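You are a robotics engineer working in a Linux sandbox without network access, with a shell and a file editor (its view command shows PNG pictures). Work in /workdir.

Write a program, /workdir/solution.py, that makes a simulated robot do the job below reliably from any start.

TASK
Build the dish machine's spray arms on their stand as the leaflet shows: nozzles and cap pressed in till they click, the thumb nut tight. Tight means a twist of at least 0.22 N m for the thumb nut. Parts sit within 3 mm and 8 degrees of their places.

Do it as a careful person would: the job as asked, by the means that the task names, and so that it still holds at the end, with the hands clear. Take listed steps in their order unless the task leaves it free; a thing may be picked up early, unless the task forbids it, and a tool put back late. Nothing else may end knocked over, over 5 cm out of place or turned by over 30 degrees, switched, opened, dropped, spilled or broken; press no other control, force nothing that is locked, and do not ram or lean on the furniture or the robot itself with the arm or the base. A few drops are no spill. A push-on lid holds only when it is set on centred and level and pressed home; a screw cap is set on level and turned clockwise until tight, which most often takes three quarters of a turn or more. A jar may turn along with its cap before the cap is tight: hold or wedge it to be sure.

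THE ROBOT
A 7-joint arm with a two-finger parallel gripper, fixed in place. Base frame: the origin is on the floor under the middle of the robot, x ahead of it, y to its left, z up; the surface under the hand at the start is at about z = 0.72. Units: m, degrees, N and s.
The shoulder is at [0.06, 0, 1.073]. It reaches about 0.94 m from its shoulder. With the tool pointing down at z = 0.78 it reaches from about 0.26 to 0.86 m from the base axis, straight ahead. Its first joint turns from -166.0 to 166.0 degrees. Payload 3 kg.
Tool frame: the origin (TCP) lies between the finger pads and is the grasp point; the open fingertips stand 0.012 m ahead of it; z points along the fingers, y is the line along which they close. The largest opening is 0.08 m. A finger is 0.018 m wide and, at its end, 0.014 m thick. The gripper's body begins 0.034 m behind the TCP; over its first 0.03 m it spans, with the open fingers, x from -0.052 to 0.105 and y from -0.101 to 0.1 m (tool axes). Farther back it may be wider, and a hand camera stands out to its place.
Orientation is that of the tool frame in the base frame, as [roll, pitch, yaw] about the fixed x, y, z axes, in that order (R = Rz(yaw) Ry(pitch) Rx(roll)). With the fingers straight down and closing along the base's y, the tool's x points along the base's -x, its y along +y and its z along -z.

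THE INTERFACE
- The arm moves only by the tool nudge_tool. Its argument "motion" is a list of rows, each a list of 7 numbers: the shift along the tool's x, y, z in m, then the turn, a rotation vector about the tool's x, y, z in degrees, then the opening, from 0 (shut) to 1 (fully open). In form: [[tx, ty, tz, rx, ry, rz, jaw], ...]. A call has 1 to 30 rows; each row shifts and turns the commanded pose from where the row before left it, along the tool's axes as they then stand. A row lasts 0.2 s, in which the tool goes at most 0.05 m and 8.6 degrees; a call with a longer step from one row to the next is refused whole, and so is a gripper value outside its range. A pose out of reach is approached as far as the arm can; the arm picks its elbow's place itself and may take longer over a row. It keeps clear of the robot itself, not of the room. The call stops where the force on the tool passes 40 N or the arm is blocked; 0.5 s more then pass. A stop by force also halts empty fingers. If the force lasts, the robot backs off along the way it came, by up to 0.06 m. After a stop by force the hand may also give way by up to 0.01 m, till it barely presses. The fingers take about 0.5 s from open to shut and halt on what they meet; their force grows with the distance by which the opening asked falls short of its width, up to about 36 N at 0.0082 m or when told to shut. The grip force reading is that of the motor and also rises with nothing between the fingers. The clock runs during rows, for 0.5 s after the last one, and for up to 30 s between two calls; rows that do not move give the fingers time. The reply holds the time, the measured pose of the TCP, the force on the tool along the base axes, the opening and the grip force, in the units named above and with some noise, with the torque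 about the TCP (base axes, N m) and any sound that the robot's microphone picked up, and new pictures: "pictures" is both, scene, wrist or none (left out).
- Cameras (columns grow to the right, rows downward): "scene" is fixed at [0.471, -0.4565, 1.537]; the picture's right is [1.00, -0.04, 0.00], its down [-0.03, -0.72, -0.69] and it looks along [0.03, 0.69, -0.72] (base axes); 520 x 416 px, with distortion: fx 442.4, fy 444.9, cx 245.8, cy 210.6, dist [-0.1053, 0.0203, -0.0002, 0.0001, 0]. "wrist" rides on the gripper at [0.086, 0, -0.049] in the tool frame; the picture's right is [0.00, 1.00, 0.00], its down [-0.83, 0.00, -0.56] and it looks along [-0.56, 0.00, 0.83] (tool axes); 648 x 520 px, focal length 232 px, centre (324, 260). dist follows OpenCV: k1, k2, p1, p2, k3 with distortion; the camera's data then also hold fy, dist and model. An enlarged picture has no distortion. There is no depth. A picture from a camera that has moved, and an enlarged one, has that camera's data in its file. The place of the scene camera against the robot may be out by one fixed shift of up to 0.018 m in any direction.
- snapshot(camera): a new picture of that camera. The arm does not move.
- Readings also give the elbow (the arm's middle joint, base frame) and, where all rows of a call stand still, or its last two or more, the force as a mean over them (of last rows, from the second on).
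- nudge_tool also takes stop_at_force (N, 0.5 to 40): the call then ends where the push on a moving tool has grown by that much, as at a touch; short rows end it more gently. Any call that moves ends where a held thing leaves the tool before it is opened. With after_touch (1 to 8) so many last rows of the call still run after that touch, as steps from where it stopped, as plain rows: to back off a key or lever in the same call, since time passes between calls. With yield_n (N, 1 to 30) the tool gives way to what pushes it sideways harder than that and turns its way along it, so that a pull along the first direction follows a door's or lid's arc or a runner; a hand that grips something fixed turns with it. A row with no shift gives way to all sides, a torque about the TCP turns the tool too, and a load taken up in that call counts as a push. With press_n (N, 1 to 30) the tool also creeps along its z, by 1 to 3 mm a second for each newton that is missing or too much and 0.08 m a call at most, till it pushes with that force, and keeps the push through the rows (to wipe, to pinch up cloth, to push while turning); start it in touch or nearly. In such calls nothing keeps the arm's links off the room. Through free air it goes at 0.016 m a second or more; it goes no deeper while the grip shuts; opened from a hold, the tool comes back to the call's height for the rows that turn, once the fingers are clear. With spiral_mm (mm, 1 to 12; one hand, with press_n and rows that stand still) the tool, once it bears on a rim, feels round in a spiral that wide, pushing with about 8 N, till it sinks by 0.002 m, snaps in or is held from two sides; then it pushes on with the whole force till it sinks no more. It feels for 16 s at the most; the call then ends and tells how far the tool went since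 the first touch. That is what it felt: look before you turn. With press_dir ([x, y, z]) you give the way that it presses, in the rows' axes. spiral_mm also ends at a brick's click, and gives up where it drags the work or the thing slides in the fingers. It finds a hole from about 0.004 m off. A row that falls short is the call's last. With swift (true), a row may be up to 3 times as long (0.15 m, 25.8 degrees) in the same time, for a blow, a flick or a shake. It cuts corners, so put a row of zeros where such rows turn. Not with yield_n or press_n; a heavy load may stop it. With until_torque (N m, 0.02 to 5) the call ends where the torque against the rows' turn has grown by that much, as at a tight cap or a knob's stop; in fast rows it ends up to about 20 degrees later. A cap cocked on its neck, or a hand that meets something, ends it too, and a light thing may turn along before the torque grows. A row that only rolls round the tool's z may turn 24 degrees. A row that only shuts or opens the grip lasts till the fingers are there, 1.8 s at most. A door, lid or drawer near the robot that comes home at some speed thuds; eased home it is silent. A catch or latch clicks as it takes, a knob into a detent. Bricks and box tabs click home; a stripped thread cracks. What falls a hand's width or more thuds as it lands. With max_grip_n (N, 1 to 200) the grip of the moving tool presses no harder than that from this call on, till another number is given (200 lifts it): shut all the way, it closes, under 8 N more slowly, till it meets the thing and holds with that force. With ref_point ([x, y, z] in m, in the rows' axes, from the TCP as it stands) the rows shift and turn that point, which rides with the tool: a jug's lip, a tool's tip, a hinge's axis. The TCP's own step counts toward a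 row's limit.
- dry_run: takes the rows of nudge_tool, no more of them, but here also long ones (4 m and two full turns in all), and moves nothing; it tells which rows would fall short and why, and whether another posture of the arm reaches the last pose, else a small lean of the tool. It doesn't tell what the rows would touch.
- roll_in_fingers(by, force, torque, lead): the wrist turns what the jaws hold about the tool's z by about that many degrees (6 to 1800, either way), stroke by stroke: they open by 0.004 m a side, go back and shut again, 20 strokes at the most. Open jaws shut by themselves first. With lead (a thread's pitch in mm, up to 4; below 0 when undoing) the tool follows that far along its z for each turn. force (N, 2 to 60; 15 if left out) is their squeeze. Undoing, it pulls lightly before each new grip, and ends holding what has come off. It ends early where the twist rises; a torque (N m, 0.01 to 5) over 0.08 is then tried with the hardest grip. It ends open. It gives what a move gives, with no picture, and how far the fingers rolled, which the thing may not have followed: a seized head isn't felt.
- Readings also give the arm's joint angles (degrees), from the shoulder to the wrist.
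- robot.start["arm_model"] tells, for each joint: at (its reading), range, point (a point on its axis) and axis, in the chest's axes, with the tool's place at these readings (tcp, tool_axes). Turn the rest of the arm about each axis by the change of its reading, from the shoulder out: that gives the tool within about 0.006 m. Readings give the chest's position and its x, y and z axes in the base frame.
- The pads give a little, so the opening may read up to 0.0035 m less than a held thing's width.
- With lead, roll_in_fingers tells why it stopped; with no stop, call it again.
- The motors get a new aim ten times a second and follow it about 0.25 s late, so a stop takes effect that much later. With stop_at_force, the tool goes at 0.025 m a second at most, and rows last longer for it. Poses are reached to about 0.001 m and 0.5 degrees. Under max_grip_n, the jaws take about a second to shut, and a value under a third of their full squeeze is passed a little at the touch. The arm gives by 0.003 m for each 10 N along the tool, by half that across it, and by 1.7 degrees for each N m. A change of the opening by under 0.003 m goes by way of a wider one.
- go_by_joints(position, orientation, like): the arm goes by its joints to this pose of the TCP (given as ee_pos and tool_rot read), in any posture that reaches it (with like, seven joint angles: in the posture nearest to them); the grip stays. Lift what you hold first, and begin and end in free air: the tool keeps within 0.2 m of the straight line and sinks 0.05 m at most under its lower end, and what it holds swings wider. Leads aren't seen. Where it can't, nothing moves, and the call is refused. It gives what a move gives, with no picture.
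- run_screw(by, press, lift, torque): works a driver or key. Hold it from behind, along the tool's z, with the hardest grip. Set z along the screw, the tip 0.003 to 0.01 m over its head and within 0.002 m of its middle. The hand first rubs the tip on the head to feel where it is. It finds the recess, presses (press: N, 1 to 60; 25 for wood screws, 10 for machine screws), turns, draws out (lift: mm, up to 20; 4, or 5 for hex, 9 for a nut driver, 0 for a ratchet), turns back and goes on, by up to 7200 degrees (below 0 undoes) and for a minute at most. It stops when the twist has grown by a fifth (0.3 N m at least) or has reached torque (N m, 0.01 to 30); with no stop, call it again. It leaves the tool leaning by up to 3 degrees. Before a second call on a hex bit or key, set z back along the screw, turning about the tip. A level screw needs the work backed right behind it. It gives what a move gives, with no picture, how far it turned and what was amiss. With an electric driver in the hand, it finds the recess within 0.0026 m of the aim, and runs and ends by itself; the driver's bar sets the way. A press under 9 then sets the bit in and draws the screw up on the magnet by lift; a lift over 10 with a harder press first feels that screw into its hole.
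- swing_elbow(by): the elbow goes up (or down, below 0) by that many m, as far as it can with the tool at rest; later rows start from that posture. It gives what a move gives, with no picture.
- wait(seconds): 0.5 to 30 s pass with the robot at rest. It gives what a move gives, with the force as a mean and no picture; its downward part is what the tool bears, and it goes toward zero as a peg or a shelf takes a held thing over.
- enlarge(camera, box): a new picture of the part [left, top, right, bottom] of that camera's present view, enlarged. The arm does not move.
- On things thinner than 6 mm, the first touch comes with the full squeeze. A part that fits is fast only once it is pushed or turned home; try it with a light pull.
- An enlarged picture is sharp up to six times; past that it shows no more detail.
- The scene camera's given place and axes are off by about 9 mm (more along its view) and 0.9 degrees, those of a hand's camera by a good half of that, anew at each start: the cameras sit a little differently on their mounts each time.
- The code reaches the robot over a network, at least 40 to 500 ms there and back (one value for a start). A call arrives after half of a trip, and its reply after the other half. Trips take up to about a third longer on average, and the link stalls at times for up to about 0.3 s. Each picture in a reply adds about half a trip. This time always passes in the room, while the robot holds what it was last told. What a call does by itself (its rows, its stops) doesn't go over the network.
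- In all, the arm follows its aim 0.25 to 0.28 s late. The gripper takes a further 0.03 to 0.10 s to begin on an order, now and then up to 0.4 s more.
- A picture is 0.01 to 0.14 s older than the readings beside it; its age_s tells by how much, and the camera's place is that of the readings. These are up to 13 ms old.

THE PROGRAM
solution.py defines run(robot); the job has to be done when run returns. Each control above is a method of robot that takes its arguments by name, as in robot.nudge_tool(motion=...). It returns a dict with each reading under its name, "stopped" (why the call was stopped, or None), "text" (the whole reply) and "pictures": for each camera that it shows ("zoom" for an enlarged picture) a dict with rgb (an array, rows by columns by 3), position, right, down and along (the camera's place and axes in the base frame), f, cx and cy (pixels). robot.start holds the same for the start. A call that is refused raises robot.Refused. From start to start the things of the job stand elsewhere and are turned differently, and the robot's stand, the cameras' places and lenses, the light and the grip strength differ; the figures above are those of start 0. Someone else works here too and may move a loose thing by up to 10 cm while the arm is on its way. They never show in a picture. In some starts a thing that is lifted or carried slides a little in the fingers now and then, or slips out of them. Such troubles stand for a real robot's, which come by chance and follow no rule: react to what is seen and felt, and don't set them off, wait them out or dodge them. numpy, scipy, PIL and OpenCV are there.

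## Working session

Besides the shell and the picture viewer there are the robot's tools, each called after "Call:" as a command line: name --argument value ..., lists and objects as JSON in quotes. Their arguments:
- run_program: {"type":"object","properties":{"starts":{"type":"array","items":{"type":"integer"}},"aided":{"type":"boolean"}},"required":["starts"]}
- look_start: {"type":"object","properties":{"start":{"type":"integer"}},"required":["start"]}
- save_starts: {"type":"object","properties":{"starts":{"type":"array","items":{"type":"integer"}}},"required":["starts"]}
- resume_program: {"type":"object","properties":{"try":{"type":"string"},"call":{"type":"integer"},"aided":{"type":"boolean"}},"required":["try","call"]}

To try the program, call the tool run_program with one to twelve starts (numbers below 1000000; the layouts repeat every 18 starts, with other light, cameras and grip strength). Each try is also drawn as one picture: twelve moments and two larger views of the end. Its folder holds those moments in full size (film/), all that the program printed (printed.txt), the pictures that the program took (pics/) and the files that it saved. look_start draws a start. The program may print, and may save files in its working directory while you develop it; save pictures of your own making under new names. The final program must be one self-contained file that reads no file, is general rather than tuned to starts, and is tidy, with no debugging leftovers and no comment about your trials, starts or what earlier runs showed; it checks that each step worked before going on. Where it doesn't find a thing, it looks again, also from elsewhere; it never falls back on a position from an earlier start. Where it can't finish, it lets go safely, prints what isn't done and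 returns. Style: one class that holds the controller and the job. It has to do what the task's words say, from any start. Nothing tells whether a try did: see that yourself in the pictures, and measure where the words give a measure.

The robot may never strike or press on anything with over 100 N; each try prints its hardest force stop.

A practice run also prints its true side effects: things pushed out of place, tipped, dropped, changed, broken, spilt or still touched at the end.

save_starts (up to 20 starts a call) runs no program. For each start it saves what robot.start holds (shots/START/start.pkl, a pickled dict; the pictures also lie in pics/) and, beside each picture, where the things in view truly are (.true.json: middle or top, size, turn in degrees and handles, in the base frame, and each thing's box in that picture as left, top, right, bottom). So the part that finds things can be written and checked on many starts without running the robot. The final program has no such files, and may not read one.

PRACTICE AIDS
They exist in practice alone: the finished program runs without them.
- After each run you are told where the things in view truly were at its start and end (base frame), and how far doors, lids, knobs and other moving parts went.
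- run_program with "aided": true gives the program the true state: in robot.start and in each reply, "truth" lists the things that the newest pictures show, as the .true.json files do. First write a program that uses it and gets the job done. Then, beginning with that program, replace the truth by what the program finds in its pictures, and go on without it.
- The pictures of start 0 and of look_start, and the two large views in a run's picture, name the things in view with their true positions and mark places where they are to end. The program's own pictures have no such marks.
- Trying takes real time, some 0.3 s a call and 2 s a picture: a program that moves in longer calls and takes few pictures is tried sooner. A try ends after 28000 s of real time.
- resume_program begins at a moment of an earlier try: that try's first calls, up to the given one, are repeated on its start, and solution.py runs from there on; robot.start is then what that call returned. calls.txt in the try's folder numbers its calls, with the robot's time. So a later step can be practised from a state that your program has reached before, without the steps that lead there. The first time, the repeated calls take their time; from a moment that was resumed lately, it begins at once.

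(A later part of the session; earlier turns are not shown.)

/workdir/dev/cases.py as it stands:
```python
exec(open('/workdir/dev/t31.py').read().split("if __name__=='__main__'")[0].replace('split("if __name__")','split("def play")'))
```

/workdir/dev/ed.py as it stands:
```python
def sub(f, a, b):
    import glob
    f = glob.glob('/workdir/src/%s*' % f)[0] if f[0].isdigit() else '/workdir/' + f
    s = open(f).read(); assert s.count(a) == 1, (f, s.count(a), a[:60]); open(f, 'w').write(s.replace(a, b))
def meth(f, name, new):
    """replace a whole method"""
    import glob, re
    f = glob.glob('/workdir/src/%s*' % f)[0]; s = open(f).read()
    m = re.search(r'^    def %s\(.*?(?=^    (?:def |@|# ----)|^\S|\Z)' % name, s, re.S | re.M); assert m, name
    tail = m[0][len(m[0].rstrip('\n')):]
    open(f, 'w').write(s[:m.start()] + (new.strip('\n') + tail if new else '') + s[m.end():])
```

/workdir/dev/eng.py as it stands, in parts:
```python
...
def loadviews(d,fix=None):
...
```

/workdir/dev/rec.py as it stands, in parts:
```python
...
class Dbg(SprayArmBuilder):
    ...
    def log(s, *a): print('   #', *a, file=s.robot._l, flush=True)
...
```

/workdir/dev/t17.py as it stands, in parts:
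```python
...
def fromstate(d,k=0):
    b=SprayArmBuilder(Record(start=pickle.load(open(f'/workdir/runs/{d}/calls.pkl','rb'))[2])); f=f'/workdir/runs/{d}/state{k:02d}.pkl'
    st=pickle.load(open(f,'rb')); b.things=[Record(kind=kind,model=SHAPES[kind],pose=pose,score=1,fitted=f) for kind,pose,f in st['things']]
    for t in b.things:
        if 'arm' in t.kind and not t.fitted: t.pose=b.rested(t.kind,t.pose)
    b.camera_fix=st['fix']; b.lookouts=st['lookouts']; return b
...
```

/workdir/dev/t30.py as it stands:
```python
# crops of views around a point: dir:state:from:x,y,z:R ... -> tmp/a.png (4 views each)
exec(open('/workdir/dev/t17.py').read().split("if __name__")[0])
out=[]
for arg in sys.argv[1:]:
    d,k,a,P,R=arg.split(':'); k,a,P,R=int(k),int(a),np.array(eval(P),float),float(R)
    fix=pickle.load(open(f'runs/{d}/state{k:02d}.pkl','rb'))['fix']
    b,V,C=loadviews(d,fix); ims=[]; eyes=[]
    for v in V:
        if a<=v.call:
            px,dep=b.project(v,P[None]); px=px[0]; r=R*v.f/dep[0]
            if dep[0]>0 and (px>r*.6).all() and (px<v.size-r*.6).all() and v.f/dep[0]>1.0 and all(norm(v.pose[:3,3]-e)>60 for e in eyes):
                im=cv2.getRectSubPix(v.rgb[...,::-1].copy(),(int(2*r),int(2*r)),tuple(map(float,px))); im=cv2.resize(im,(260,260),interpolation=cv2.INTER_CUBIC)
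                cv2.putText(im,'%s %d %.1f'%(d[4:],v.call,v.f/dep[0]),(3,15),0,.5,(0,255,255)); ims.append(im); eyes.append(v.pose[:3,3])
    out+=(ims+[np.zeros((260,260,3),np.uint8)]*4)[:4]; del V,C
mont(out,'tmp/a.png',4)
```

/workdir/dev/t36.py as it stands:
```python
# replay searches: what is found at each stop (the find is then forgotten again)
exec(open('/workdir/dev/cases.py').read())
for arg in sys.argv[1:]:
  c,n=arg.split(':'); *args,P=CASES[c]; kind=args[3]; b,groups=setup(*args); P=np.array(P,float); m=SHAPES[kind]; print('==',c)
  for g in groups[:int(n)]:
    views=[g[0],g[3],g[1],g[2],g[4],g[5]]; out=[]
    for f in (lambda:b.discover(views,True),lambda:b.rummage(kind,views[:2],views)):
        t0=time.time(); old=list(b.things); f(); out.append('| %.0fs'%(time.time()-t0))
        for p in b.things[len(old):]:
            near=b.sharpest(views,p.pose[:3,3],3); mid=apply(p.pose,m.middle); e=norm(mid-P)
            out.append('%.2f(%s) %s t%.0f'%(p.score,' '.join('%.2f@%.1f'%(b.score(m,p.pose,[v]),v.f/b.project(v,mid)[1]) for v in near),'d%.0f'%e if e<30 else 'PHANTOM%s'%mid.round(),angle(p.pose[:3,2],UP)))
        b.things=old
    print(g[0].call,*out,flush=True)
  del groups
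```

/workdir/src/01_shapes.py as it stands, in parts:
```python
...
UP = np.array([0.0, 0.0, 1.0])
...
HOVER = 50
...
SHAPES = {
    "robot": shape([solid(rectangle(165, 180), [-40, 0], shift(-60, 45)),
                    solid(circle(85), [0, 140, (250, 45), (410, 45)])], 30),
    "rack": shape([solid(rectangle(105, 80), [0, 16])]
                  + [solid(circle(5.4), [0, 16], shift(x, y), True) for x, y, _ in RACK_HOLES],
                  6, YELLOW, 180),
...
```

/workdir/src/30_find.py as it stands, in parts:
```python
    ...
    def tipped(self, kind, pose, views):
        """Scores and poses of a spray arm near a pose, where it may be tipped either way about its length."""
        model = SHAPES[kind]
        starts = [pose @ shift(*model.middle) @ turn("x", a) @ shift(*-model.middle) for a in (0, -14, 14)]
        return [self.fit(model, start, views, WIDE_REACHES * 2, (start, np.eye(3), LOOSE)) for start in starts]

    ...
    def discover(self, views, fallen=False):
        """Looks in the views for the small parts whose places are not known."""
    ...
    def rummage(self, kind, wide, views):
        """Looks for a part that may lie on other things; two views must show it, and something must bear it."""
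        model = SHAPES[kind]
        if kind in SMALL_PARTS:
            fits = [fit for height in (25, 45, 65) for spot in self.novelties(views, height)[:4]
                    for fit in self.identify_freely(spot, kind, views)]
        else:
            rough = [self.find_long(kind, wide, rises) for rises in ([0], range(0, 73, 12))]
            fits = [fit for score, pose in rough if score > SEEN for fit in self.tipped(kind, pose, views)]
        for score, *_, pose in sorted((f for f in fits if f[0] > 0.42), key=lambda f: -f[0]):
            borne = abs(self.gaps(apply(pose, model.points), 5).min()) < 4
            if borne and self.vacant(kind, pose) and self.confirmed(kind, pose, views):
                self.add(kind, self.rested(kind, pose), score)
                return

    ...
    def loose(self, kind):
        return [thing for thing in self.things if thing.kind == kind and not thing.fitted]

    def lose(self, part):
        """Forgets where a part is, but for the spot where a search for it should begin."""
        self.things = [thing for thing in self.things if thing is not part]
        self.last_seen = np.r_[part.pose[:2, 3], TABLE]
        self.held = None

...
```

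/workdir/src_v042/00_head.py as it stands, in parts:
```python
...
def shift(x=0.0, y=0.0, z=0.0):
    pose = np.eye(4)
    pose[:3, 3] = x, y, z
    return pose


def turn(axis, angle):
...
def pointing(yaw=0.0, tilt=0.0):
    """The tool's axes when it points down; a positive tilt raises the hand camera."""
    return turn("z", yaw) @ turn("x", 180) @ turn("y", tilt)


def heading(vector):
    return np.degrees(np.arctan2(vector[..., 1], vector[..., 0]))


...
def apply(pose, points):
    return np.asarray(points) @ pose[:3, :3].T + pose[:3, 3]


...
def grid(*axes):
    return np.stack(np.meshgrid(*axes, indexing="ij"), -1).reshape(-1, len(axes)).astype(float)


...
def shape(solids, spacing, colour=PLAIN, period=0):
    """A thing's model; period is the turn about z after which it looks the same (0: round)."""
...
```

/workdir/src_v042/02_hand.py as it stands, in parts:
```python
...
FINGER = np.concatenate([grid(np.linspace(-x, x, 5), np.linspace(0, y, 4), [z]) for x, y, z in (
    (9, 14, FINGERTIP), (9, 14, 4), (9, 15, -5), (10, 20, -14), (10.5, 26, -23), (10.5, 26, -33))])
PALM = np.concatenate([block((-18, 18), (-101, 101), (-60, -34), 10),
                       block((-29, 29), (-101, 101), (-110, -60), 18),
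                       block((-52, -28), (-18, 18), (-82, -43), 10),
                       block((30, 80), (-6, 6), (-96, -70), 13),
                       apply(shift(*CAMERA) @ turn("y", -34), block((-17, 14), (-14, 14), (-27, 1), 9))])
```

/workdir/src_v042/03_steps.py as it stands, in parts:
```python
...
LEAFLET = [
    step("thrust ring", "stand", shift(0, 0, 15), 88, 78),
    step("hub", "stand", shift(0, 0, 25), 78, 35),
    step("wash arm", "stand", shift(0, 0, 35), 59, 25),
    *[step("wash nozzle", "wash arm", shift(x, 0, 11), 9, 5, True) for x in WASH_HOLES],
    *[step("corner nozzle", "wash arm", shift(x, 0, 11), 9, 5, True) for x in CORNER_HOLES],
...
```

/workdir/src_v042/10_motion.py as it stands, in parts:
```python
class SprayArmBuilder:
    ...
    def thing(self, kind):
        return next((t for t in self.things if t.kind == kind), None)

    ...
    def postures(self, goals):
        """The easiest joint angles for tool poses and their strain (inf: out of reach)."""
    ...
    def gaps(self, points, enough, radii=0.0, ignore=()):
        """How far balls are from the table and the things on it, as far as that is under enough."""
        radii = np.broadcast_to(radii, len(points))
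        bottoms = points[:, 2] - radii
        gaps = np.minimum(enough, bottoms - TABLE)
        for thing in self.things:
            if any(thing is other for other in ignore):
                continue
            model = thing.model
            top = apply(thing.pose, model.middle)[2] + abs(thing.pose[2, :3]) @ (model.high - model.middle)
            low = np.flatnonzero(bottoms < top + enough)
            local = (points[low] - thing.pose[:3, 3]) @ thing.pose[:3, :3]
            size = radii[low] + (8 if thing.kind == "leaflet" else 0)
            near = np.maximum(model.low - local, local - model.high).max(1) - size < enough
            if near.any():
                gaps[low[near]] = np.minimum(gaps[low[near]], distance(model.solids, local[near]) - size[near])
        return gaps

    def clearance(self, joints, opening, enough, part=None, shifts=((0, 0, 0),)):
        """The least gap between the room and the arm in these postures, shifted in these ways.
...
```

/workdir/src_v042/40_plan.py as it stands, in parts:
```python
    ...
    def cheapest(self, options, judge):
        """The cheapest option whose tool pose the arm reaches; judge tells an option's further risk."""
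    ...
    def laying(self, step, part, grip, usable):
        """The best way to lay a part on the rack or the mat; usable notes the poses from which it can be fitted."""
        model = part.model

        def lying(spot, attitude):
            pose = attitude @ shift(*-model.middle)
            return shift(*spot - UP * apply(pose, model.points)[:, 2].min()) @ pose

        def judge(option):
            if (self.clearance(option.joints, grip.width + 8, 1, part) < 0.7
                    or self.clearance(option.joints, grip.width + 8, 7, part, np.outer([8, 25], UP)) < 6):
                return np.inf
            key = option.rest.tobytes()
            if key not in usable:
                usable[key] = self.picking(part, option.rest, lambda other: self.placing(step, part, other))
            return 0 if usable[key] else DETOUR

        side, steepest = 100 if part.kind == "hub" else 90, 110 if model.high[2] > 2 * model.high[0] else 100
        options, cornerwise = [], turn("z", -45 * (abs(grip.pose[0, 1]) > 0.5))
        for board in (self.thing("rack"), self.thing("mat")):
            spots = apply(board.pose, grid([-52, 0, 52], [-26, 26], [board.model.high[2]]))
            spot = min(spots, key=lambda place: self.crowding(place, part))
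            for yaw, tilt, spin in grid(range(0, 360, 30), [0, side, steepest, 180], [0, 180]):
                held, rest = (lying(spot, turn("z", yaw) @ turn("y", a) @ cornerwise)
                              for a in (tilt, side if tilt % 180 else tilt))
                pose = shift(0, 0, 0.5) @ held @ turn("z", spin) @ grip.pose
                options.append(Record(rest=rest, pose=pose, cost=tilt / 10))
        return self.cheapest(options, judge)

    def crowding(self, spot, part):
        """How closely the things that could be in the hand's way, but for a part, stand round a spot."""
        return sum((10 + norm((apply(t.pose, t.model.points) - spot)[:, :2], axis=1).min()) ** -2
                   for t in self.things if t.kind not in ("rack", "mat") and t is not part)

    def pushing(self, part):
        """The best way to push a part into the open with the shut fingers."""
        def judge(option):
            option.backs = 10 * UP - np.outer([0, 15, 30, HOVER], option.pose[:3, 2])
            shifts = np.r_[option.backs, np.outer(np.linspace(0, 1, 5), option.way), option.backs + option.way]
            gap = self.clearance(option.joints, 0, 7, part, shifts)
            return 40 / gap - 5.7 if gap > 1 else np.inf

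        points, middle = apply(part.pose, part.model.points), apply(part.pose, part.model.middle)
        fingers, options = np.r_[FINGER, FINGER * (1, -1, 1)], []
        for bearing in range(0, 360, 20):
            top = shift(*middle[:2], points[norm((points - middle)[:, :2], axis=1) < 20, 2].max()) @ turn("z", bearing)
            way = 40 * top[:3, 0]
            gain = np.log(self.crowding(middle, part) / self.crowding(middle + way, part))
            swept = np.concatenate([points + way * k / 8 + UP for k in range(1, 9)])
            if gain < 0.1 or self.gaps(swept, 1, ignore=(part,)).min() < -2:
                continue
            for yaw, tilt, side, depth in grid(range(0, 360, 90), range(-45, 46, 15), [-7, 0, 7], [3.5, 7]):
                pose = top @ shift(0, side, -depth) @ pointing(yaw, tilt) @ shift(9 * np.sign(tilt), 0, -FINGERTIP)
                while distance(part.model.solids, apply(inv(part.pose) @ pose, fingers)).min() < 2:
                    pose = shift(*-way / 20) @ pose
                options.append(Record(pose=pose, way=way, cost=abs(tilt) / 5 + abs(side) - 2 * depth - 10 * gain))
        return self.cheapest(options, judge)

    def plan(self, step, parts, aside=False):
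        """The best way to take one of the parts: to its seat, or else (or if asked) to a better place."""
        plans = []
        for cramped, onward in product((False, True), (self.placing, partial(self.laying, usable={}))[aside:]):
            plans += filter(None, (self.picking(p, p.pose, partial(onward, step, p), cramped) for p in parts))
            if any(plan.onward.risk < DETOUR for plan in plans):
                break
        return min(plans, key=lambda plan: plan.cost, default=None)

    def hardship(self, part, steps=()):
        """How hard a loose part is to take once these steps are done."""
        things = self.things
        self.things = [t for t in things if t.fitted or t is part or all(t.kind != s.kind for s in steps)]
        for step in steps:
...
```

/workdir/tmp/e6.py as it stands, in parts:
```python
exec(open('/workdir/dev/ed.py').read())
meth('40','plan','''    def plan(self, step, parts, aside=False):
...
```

```bash
cd /workdir && cat > dev/t40.py <<'E'
exec(open('/workdir/dev/t17.py').read().split("def play")[0])
STUCK={'a':('043_start114',18,920,'rinse nozzle',(372,-381)),'b':('043_start119',18,837,'rinse nozzle',(588,438)),'c':('043_start124',17,670,'rinse nozzle',(375,379)),
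 'd':('043_start124',17,670,'rinse nozzle',(517,421)),'e':('043_start118',13,428,'collar',(524,6)),'f':('043_start123',10,355,'corner nozzle',(373,633)),
 'g':('035_start110',13,432,'collar',(300,423)),'h':('043_start114',2,105,'wash arm',(329,-248))}
def stuck(c):
    d,k,a,kind,P=STUCK[c]; b=fromstate(d,k); f='/workdir/tmp/stuck_%s.pkl'%c
    if not os.path.exists(f):
        if c in 'efgh': b.lose(b.loose(kind)[0])
        _,V,C=loadviews(d,b.camera_fix); V=[v for v in V if v.call>=a]
        while V[0].f>240: del V[0]
        for i in range(0,30,6):
            g=V[i:i+6]; views=[g[0],g[3],g[1],g[2],g[4],g[5]]; b.discover(views,True)
            if not b.loose(kind): b.rummage(kind,views[:2],views)
            if b.loose(kind): break
        pickle.dump([(t.kind,t.pose,t.fitted) for t in b.things],open(f,'wb'))
    b.things=[Record(kind=kd,model=SHAPES[kd],pose=pose,score=1,fitted=ft) for kd,pose,ft in pickle.load(open(f,'rb'))]
    return b,min(b.loose(kind),key=lambda t:norm(t.pose[:2,3]-P)),LEAFLET[k]
if __name__=='__main__':
  for c in sys.argv[1]:
    b,part,st=stuck(c); m=part.model; mid=apply(part.pose,m.middle); pts=apply(part.pose,m.points); t0=time.time()
    S=b.thing('stand').pose; S=S@turn('z',180*((inv(S)@b.thing('leaflet').pose)[1,3]<0))
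    print(c,part.kind,'local',apply(inv(S),mid).round(),'leaflet',(inv(S)@b.thing('leaflet').pose)[:2,3].round(),'to leaflet',apply(inv(b.thing('leaflet').pose),mid).round(),'axis',(part.pose[:3,2]@S[:3,:3]))
    ok=[]
    for yaw,tilt,roll in grid(range(0,360,15),range(-60,61,15),[-20,-10,0,10,20]):
        R=turn('z',heading(S[:3,0]))@pointing(yaw,tilt)@turn('x',roll); w=np.ptp(pts@R[:3,1])+6
        if w>80: continue
        for back in (9,13):
            pose=shift(*mid)@R@shift(0,0,-back); fg=FINGER+(0,w/2,0); hand=apply(pose,np.r_[PALM,fg,fg*(1,-1,1)]); rad=np.r_[np.full(len(PALM),2),np.zeros(2*len(fg))]
            for up in (0,3,6):
                if b.gaps(hand+up*UP,1.5,rad,(part,)).min()>1: ok.append((yaw,tilt,roll,back,up,shift(0,0,up)@pose,w)); break
            else: continue
            break
    good=[]
    if ok:
        J,s=b.postures(np.array([o[5] for o in ok])); good=[tuple(map(int,o[:5])) for o,j,x in zip(ok,J,s) if x<np.inf and b.clearance(j,o[6],1.5,part)>1]
    print('   hand ok',len(ok),'arm ok',len(good),good[:14],'%.0fs'%(time.time()-t0),flush=True)
E
export OMP_NUM_THREADS=1 OPENBLAS_NUM_THREADS=1; python3 dev/t40.py abcd > tmp/o1.txt 2>&1 &  python3 dev/t40.py efgh > tmp/o2.txt 2>&1; wait; cat tmp/o1.txt tmp/o2.txt; python3 dev/t30.py 043_start116:12:600:526,96,769:130 043_start123:10:355:373,633,730:50
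```

```text
a rinse nozzle local [94. 30. 27.] leaflet [139. 214.] to leaflet [  -9. -189.   27.] axis [ 0. -0.  1.]
   hand ok 5 arm ok 2 [(90, -15, 20, 13, 0), (270, 15, -20, 13, 0)] 22s
b rinse nozzle local [-34. 113.   8.] leaflet [ 94. 200.] to leaflet [-122.  -95.    8.] axis [ 0.98 -0.18  0.  ]
   hand ok 21 arm ok 12 [(15, 30, -10, 13, 6), (120, -15, -20, 13, 6), (120, -15, -10, 9, 3), (195, -30, 10, 13, 6), (270, 30, 20, 13, 6), (285, 15, 20, 13, 6), (285, 30, 10, 9, 6), (285, 30, 20, 13, 6), (300, 30, 0, 13, 0), (300, 30, 10, 9, 6), (300, 30, 20, 13, 6), (315, 30, 10, 13, 6)] 19s
c rinse nozzle local [ 26. -68.   8.] leaflet [ 35. 173.] to leaflet [  10. -241.    8.] axis [0.27 0.96 0.  ]
   hand ok 6 arm ok 6 [(135, 45, -20, 13, 6), (135, 45, -10, 13, 3), (150, 45, -20, 13, 6), (165, 30, -20, 13, 6), (180, 15, -20, 13, 6), (180, 30, -20, 13, 6)] 20s
d rinse nozzle local [101.  59.   8.] leaflet [ 35. 173.] to leaflet [  74. -108.    8.] axis [1. 0. 0.]
   hand ok 11 arm ok 10 [(30, 0, -20, 13, 3), (30, 0, -10, 13, 6), (45, -15, -10, 13, 6), (105, 0, 20, 9, 6), (135, 0, 20, 9, 6), (150, 15, 20, 13, 6), (240, 30, 10, 13, 6), (240, 30, 20, 13, 6), (285, 0, -20, 9, 6), (330, -15, -20, 13, 6)] 20s
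e collar local [-68.  63.  14.] leaflet [-56. 226.] to leaflet [  13. -164.   14.] axis [-0.    0.54  0.84]
   hand ok 30 arm ok 25 [(15, 30, -20, 13, 6), (135, -30, 10, 9, 6), (150, -15, 10, 9, 6), (150, -15, 20, 9, 6), (165, -15, 10, 9, 6), (165, -15, 20, 9, 6), (180, -15, 10, 13, 6), (180, -15, 20, 9, 6), (180, 0, 10, 9, 6), (180, 0, 20, 9, 3), (195, -30, 20, 13, 6), (195, -15, 20, 9, 6), (195, 0, 10, 9, 6), (195, 0, 20, 9, 3)] 17s
Traceback (most recent call last):
  File "/workdir/dev/t40.py", line 20, in <module>
    b,part,st=stuck(c); m=part.model; mid=apply(part.pose,m.middle); pts=apply(part.pose,m.points); t0=time.time()
              ~~~~~^^^
  File "/workdir/dev/t40.py", line 8, in stuck
    if c in 'efgh': b.lose(b.loose(kind)[0])
                           ~~~~~~~~~~~~~^^^
IndexError: list index out of range
```

View /workdir/tmp/a.png

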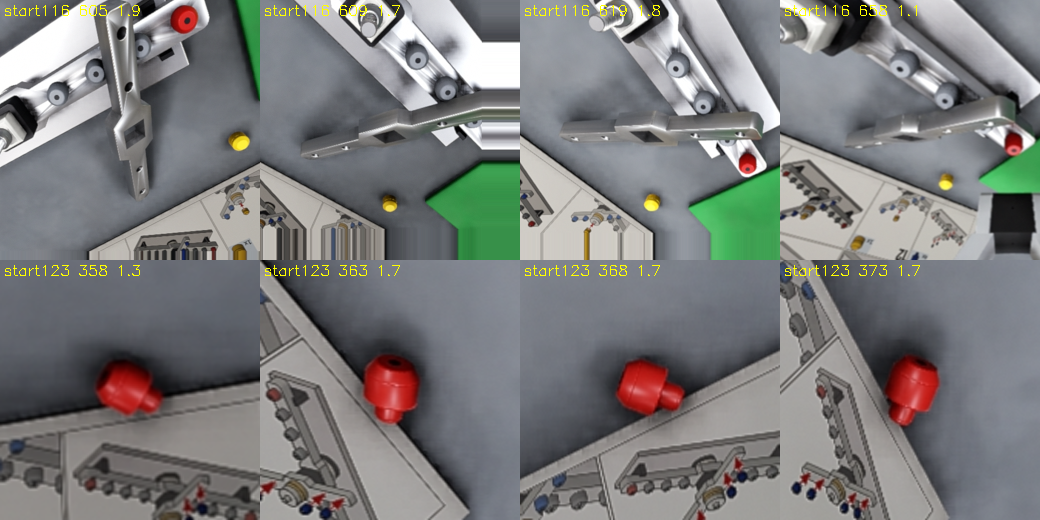

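```bash
cd /workdir && rm -rf src_v042 && cp -r src src_v043 && cat > /tmp/e.py <<'E'
exec(open('dev/ed.py').read())
meth('40','pushing','''
    def pushing(self, part):
        """The best way to push a part into the open with the shut fingers."""
        def judge(option):
            option.backs = 6 * UP - np.outer([0, 15, 30, HOVER], option.pose[:3, 2])
            shifts = np.r_[option.backs, np.outer(np.linspace(0, 1, 5), option.way), option.backs + option.way]
            gap = self.clearance(option.joints, 0, 7, part, shifts)
            return 20 / gap - 2.8 if gap > 1 else np.inf

        points, middle = apply(part.pose, part.model.points), apply(part.pose, part.model.middle)
        snugness, options = self.gaps(points, 0, ignore=(part,)).min(), []
        for bearing in range(0, 360, 20):
            top = shift(*middle[:2], points[norm((points - middle)[:, :2], axis=1) < 20, 2].max()) @ turn("z", bearing)
            way = 40 * top[:3, 0]
            gain = np.log(self.crowding(middle, part) / self.crowding(middle + way, part))
            swept = np.concatenate([points + way * k / 8 + UP for k in range(1, 9)])
            if gain > 0.1 and self.gaps(swept, 1, ignore=(part,)).min() > snugness - 2:
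                options += [Record(pose=pose, way=way, cost=cost - 10 * gain) for pose, cost in self.behind(part, top)]
        return self.cheapest(options, judge)

    def behind(self, part, top):
        """Free poses of the shut fingers behind a part, as seen in a frame on its top, and their costs."""
        stances = grid(range(0, 360, 15), range(-45, 61, 15), range(-20, 21, 10), [-7, 0, 7], [4, 7, 11])
        yaws, tilts, rolls, sides, depths = stances.T
        costs = 10 * abs(np.sin(np.radians(2 * yaws))) + abs(tilts) / 5 + abs(rolls) / 3 + abs(sides) - depths
        axes = Rotation.from_euler("ZYX", np.c_[yaws, -tilts, 180 + rolls], degrees=True).as_matrix()
        fingers, outline = np.r_[FINGER, FINGER * (1, -1, 1)], apply(inv(top) @ part.pose, part.model.points)
        x, y, z = (axes @ fingers.T).transpose(1, 2, 0)
        low = z < z.min(0) + depths + 2
        places = np.c_[outline[abs(outline[:, 1]) < 20, 0].min() - 3 - np.where(low, x, -99).max(0),
                       sides - (y * low).sum(0) / low.sum(0), -depths - z.min(0)]
        axes, places, free = top[:3, :3] @ axes, apply(top, places), np.argsort(costs)
        for first in range(0, 47, 5):
            probes = np.r_[PALM, fingers][first::47] @ axes[free].transpose(0, 2, 1) + places[free, None]
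            free = free[self.gaps(probes.reshape(-1, 3), 2, ignore=(part,)).reshape(probes.shape[:2]).min(1) > 1]
        return [(np.r_[np.c_[axes[k], places[k]], [[0, 0, 0, 1]]], costs[k]) for k in free[:150]]
''')
sub('10',"""size = radii[low] + (8 if thing.kind == "leaflet" else 0)""","""size = radii[low] + (thing.kind == "leaflet") * np.clip(local[:, 2] / 8, 2, 8)""")
sub('dev/t40.py',"if c in 'efgh': b.lose(b.loose(kind)[0])","if c in 'efgh' and b.loose(kind): b.lose(b.loose(kind)[0])")
E
python3 /tmp/e.py; cat > dev/t41.py <<'E'
exec(open('/workdir/dev/t40.py').read().split("if __name__=='__main__'")[0])
for c in sys.argv[1]:
    b,part,st=stuck(c); S=b.thing('stand').pose; S=S@turn('z',180*((inv(S)@b.thing('leaflet').pose)[1,3]<0)); t0=time.time()
    ch=b.cheapest; n=[]; b.cheapest=lambda o,j:(n.append(len(o)),ch(o,j))[1]; p=b.pushing(part); b.cheapest=ch
    print(c,part.kind,apply(inv(S)@part.pose,part.model.middle).round(),n,'%.0fs'%(time.time()-t0),p and 'cost %.1f risk %.1f way %s ypr %s tip %s'%(p.cost,p.risk,(p.way@S[:3,:3]).round(),Rotation.from_matrix((turn('z',-heading(p.way))@p.pose)[:3,:3]).as_euler('ZYX',degrees=True).round(),apply(inv(S)@p.pose,[0,0,12]).round()),flush=True)
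    if c in 'bf': q=b.plan(st,[part]); print('   plan',q and q.cost)
E
export OMP_NUM_THREADS=1 OPENBLAS_NUM_THREADS=1; python3 dev/t41.py abcd > tmp/o1.txt 2>&1 &  python3 dev/t41.py efgh > tmp/o2.txt 2>&1; wait; cat tmp/o1.txt tmp/o2.txt
```

```text
a rinse nozzle [94. 30. 27.] [0] 2s None
b rinse nozzle [-34. 113.   8.] [1200] 25s cost 8.5 risk 3.3 way [-36. -17.  -0.] ypr [  75.  -30. -160.] tip [ -4. 122.  14.]
   plan None
c rinse nozzle [ 26. -68.   8.] [376] 9s cost 19.6 risk 12.4 way [ 38. -11.   0.] ypr [-165.  -30.  160.] tip [  8. -58.  21.]
d rinse nozzle [101.  59.   8.] [497] 7s cost 6.5 risk 4.2 way [40.  2.  0.] ypr [  0.   0. 160.] tip [77. 53. 17.]
e collar [-68.  63.  14.] [1200] 8s cost -2.2 risk 0.5 way [-39.  11.   0.] ypr [180. -30. 160.] tip [-36.  50.  26.]
f corner nozzle [-193.  211.   10.] [1081] 14s cost 0.6 risk 4.8 way [-40.  -3.  -0.] ypr [ 90.  15. 180.] tip [-164.  207.   11.]
   plan 73.21766064118319
g collar [-110.  -36.   20.] [0] 2s None
h wash arm [  4. -79.  10.] [1050] 8s cost 3.5 risk 11.5 way [-37. -15.   0.] ypr [ 90.   0. 180.] tip [ 87. -44.  16.]
```

```bash
cd /workdir && cat > dev/t42.py <<'E'
exec(open('/workdir/dev/t40.py').read().split("if __name__=='__main__'")[0])
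for c in sys.argv[1]:
    b,part,st=stuck(c); S=b.thing('stand').pose; S=S@turn('z',180*((inv(S)@b.thing('leaflet').pose)[1,3]<0)); t0=time.time()
    points, middle = apply(part.pose, part.model.points), apply(part.pose, part.model.middle); print(c,b.gaps(points,0,ignore=(part,)).min())
    cr=lambda spot,k:sum((k + norm((apply(t.pose, t.model.points) - spot)[:, :2], axis=1).min()) ** -2 for t in b.things if t.kind not in ("rack", "mat") and t is not part)
    for bearing in range(0,360,20):
        top = shift(*middle[:2], points[norm((points - middle)[:, :2], axis=1) < 20, 2].max()) @ turn("z", bearing); way = 40 * top[:3, 0]
        swept = np.concatenate([points + way * k / 8 + UP for k in range(1, 9)]); g=b.gaps(swept, 1, ignore=(part,)).min()
        if g>-5: print((way@S[:3,:3]).round(),['%.2f'%np.log(cr(middle,k)/cr(middle+way,k)) for k in (10,40,100)],'%.1f'%g,len(b.behind(part,top)))
E
export OMP_NUM_THREADS=1 OPENBLAS_NUM_THREADS=1; python3 dev/t42.py a > tmp/o1.txt 2>&1 &  python3 dev/t42.py g > tmp/o2.txt 2>&1; wait; cat tmp/o1.txt tmp/o2.txt
```

```text
a 0.0
[-21.  34.   0.] ['0.33', '0.19', '0.08'] 1.0 0
[-32.  24.   0.] ['-0.30', '-0.03', '-0.03'] 1.0 6
[-38.  12.   0.] ['-0.27', '-0.16', '-0.12'] 1.0 150
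[-40.  -2.   0.] ['-0.31', '-0.27', '-0.19'] 1.0 150
[-37. -15.   0.] ['-1.06', '-0.41', '-0.23'] -4.4 150
[ 38. -12.  -0.] ['-0.71', '-0.11', '0.06'] -2.5 150
[40.  2. -0.] ['0.01', '0.13', '0.15'] 1.0 150
[37. 15. -0.] ['-0.19', '0.19', '0.19'] 1.0 20
[30. 27. -0.] ['0.10', '0.30', '0.23'] 1.0 0
[19. 35.  0.] ['0.58', '0.42', '0.26'] 1.0 0
[ 5. 40.  0.] ['0.70', '0.42', '0.24'] 1.0 0
[-9. 39.  0.] ['0.61', '0.34', '0.17'] 1.0 0
g 0.0
[29. 27.  0.] ['-0.85', '-0.32', '-0.17'] 1.0 150
[18. 36.  0.] ['-1.12', '-0.33', '-0.15'] 1.0 150
[ 5. 40.  0.] ['-0.68', '-0.24', '-0.11'] 1.0 150
[-9. 39.  0.] ['-0.99', '-0.31', '-0.11'] 1.0 150
[-40.  -2.  -0.] ['0.05', '0.11', '0.12'] -4.5 150
[-37. -16.  -0.] ['-0.60', '0.11', '0.16'] 1.0 39
[-29. -27.  -0.] ['0.45', '0.37', '0.25'] 1.0 0
[-18. -36.  -0.] ['0.83', '0.51', '0.29'] 1.0 0
[ -5. -40.  -0.] ['0.94', '0.54', '0.29'] 1.0 0
[  9. -39.  -0.] ['0.88', '0.49', '0.25'] 1.0 0
[ 22. -34.  -0.] ['0.65', '0.36', '0.17'] 1.0 0
[ 32. -24.  -0.] ['0.15', '0.15', '0.06'] 1.0 0
[ 38. -12.   0.] ['-0.61', '-0.10', '-0.06'] 1.0 29
[40.  2.  0.] ['-0.10', '-0.13', '-0.11'] 1.0 150
[37. 16.  0.] ['-0.63', '-0.28', '-0.17'] 1.0 150
```

```bash
cd /workdir && cat > /tmp/e.py <<'E'
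exec(open('dev/ed.py').read())
meth('40','crowding','''
    def crowding(self, spot, part, scale):
        """How closely, on a scale, the things that could be in the hand's way stand round a part's spot."""
        return sum((scale + norm((apply(t.pose, t.model.points) - spot)[:, :2], axis=1).min()) ** -2
                   for t in self.things if t.kind not in ("rack", "mat") and t is not part)
''')
sub('40',"self.crowding(place, part))","self.crowding(place, part, 10))")
sub('40',"self.crowding(middle, part) / self.crowding(middle + way, part))","self.crowding(middle, part, 80) / self.crowding(middle + way, part, 80))")
sub('40',"if gain > 0.1 and","if gain > 0.05 and")
sub('40',"cost - 10 * gain","cost - 30 * gain")
sub('30',"range(0, 73, 12)","range(0, 97, 12)")
sub('30',"for a in (0, -14, 14)]","for a in (0, -14, 14, -32, 32)]")
sub('dev/t31.py',"'arm3':","'arm4':('043_start116',12,600,'rinse arm',(445,424),(526,96,769)),'arm3':")
E
python3 /tmp/e.py; export OMP_NUM_THREADS=1 OPENBLAS_NUM_THREADS=1; python3 dev/t41.py abcdegh > tmp/o1.txt 2>&1 &  python3 dev/t36.py arm4:10 arm:2 > tmp/o2.txt 2>&1; wait; cat tmp/o1.txt tmp/o2.txt; for a in 114:919 119:836 124:669 118:417 123:354; do grep -E "^${a#*:} " runs/043_start${a%:*}/calls.txt; grep -E "^${a#*:} " runs/043_start${a%:*}/trace.txt | cut -c1-60; done
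```

```text
a rinse nozzle [94. 30. 27.] [170] 4s cost 0.0 risk 0.6 way [40.  2. -0.] ypr [ -0.  15. 170.] tip [72. 34. 33.]
b rinse nozzle [-34. 113.   8.] [1350] 28s cost 6.8 risk 6.9 way [-23.  33.   0.] ypr [-180.  -30. -160.] tip [-15.  97.  21.]
   plan None
c rinse nozzle [ 26. -68.   8.] [599] 16s cost 18.9 risk 12.4 way [ 38. -11.   0.] ypr [-165.  -30.  160.] tip [  8. -58.  21.]
d rinse nozzle [101.  59.   8.] [347] 7s cost 3.8 risk 4.2 way [40.  2.  0.] ypr [  0.   0. 160.] tip [77. 53. 17.]
e collar [-68.  63.  14.] [1200] 7s cost -2.7 risk 0.5 way [-39.  11.   0.] ypr [180. -30. 160.] tip [-36.  50.  26.]
g collar [-110.  -36.   20.] [39] 4s None
h wash arm [  4. -79.  10.] [1050] 9s cost 3.0 risk 11.5 way [-37. -15.   0.] ypr [ 90.   0. 180.] tip [ 87. -44.  16.]
== arm4
603 | 0s | 4s
613 | 0s | 3s
623 | 0s | 3s
633 | 0s | 6s
643 | 0s | 9s
653 | 0s | 4s
663 | 0s | 4s
673 | 0s | 4s
683 | 0s | 2s
693 | 0s | 4s 0.57(0.62@2.0 0.55@1.8) d1 t34
== arm
437 | 0s | 4s 0.73(0.70@2.2 0.75@1.9) d0 t32
447 | 0s | 5s 0.70(0.63@1.9 0.74@1.8) d0 t32
919 1567.4 s enlarge
919 3034/409 None enlar seated<put
836 1758.9 s enlarge
836 3493/709 None enlar seated<put
669 1114.8 s enlarge
669 2174/241 None enlar seated<put
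417 705.1 s nudge_tool
417 1293/151 705.1 nudge travel<line_up p[495.9 -37.6 884.4]
354 632.3 s nudge_tool
354 1287/261 632.3 nudge travel<set_down p[234.7 582.7 794.6
```

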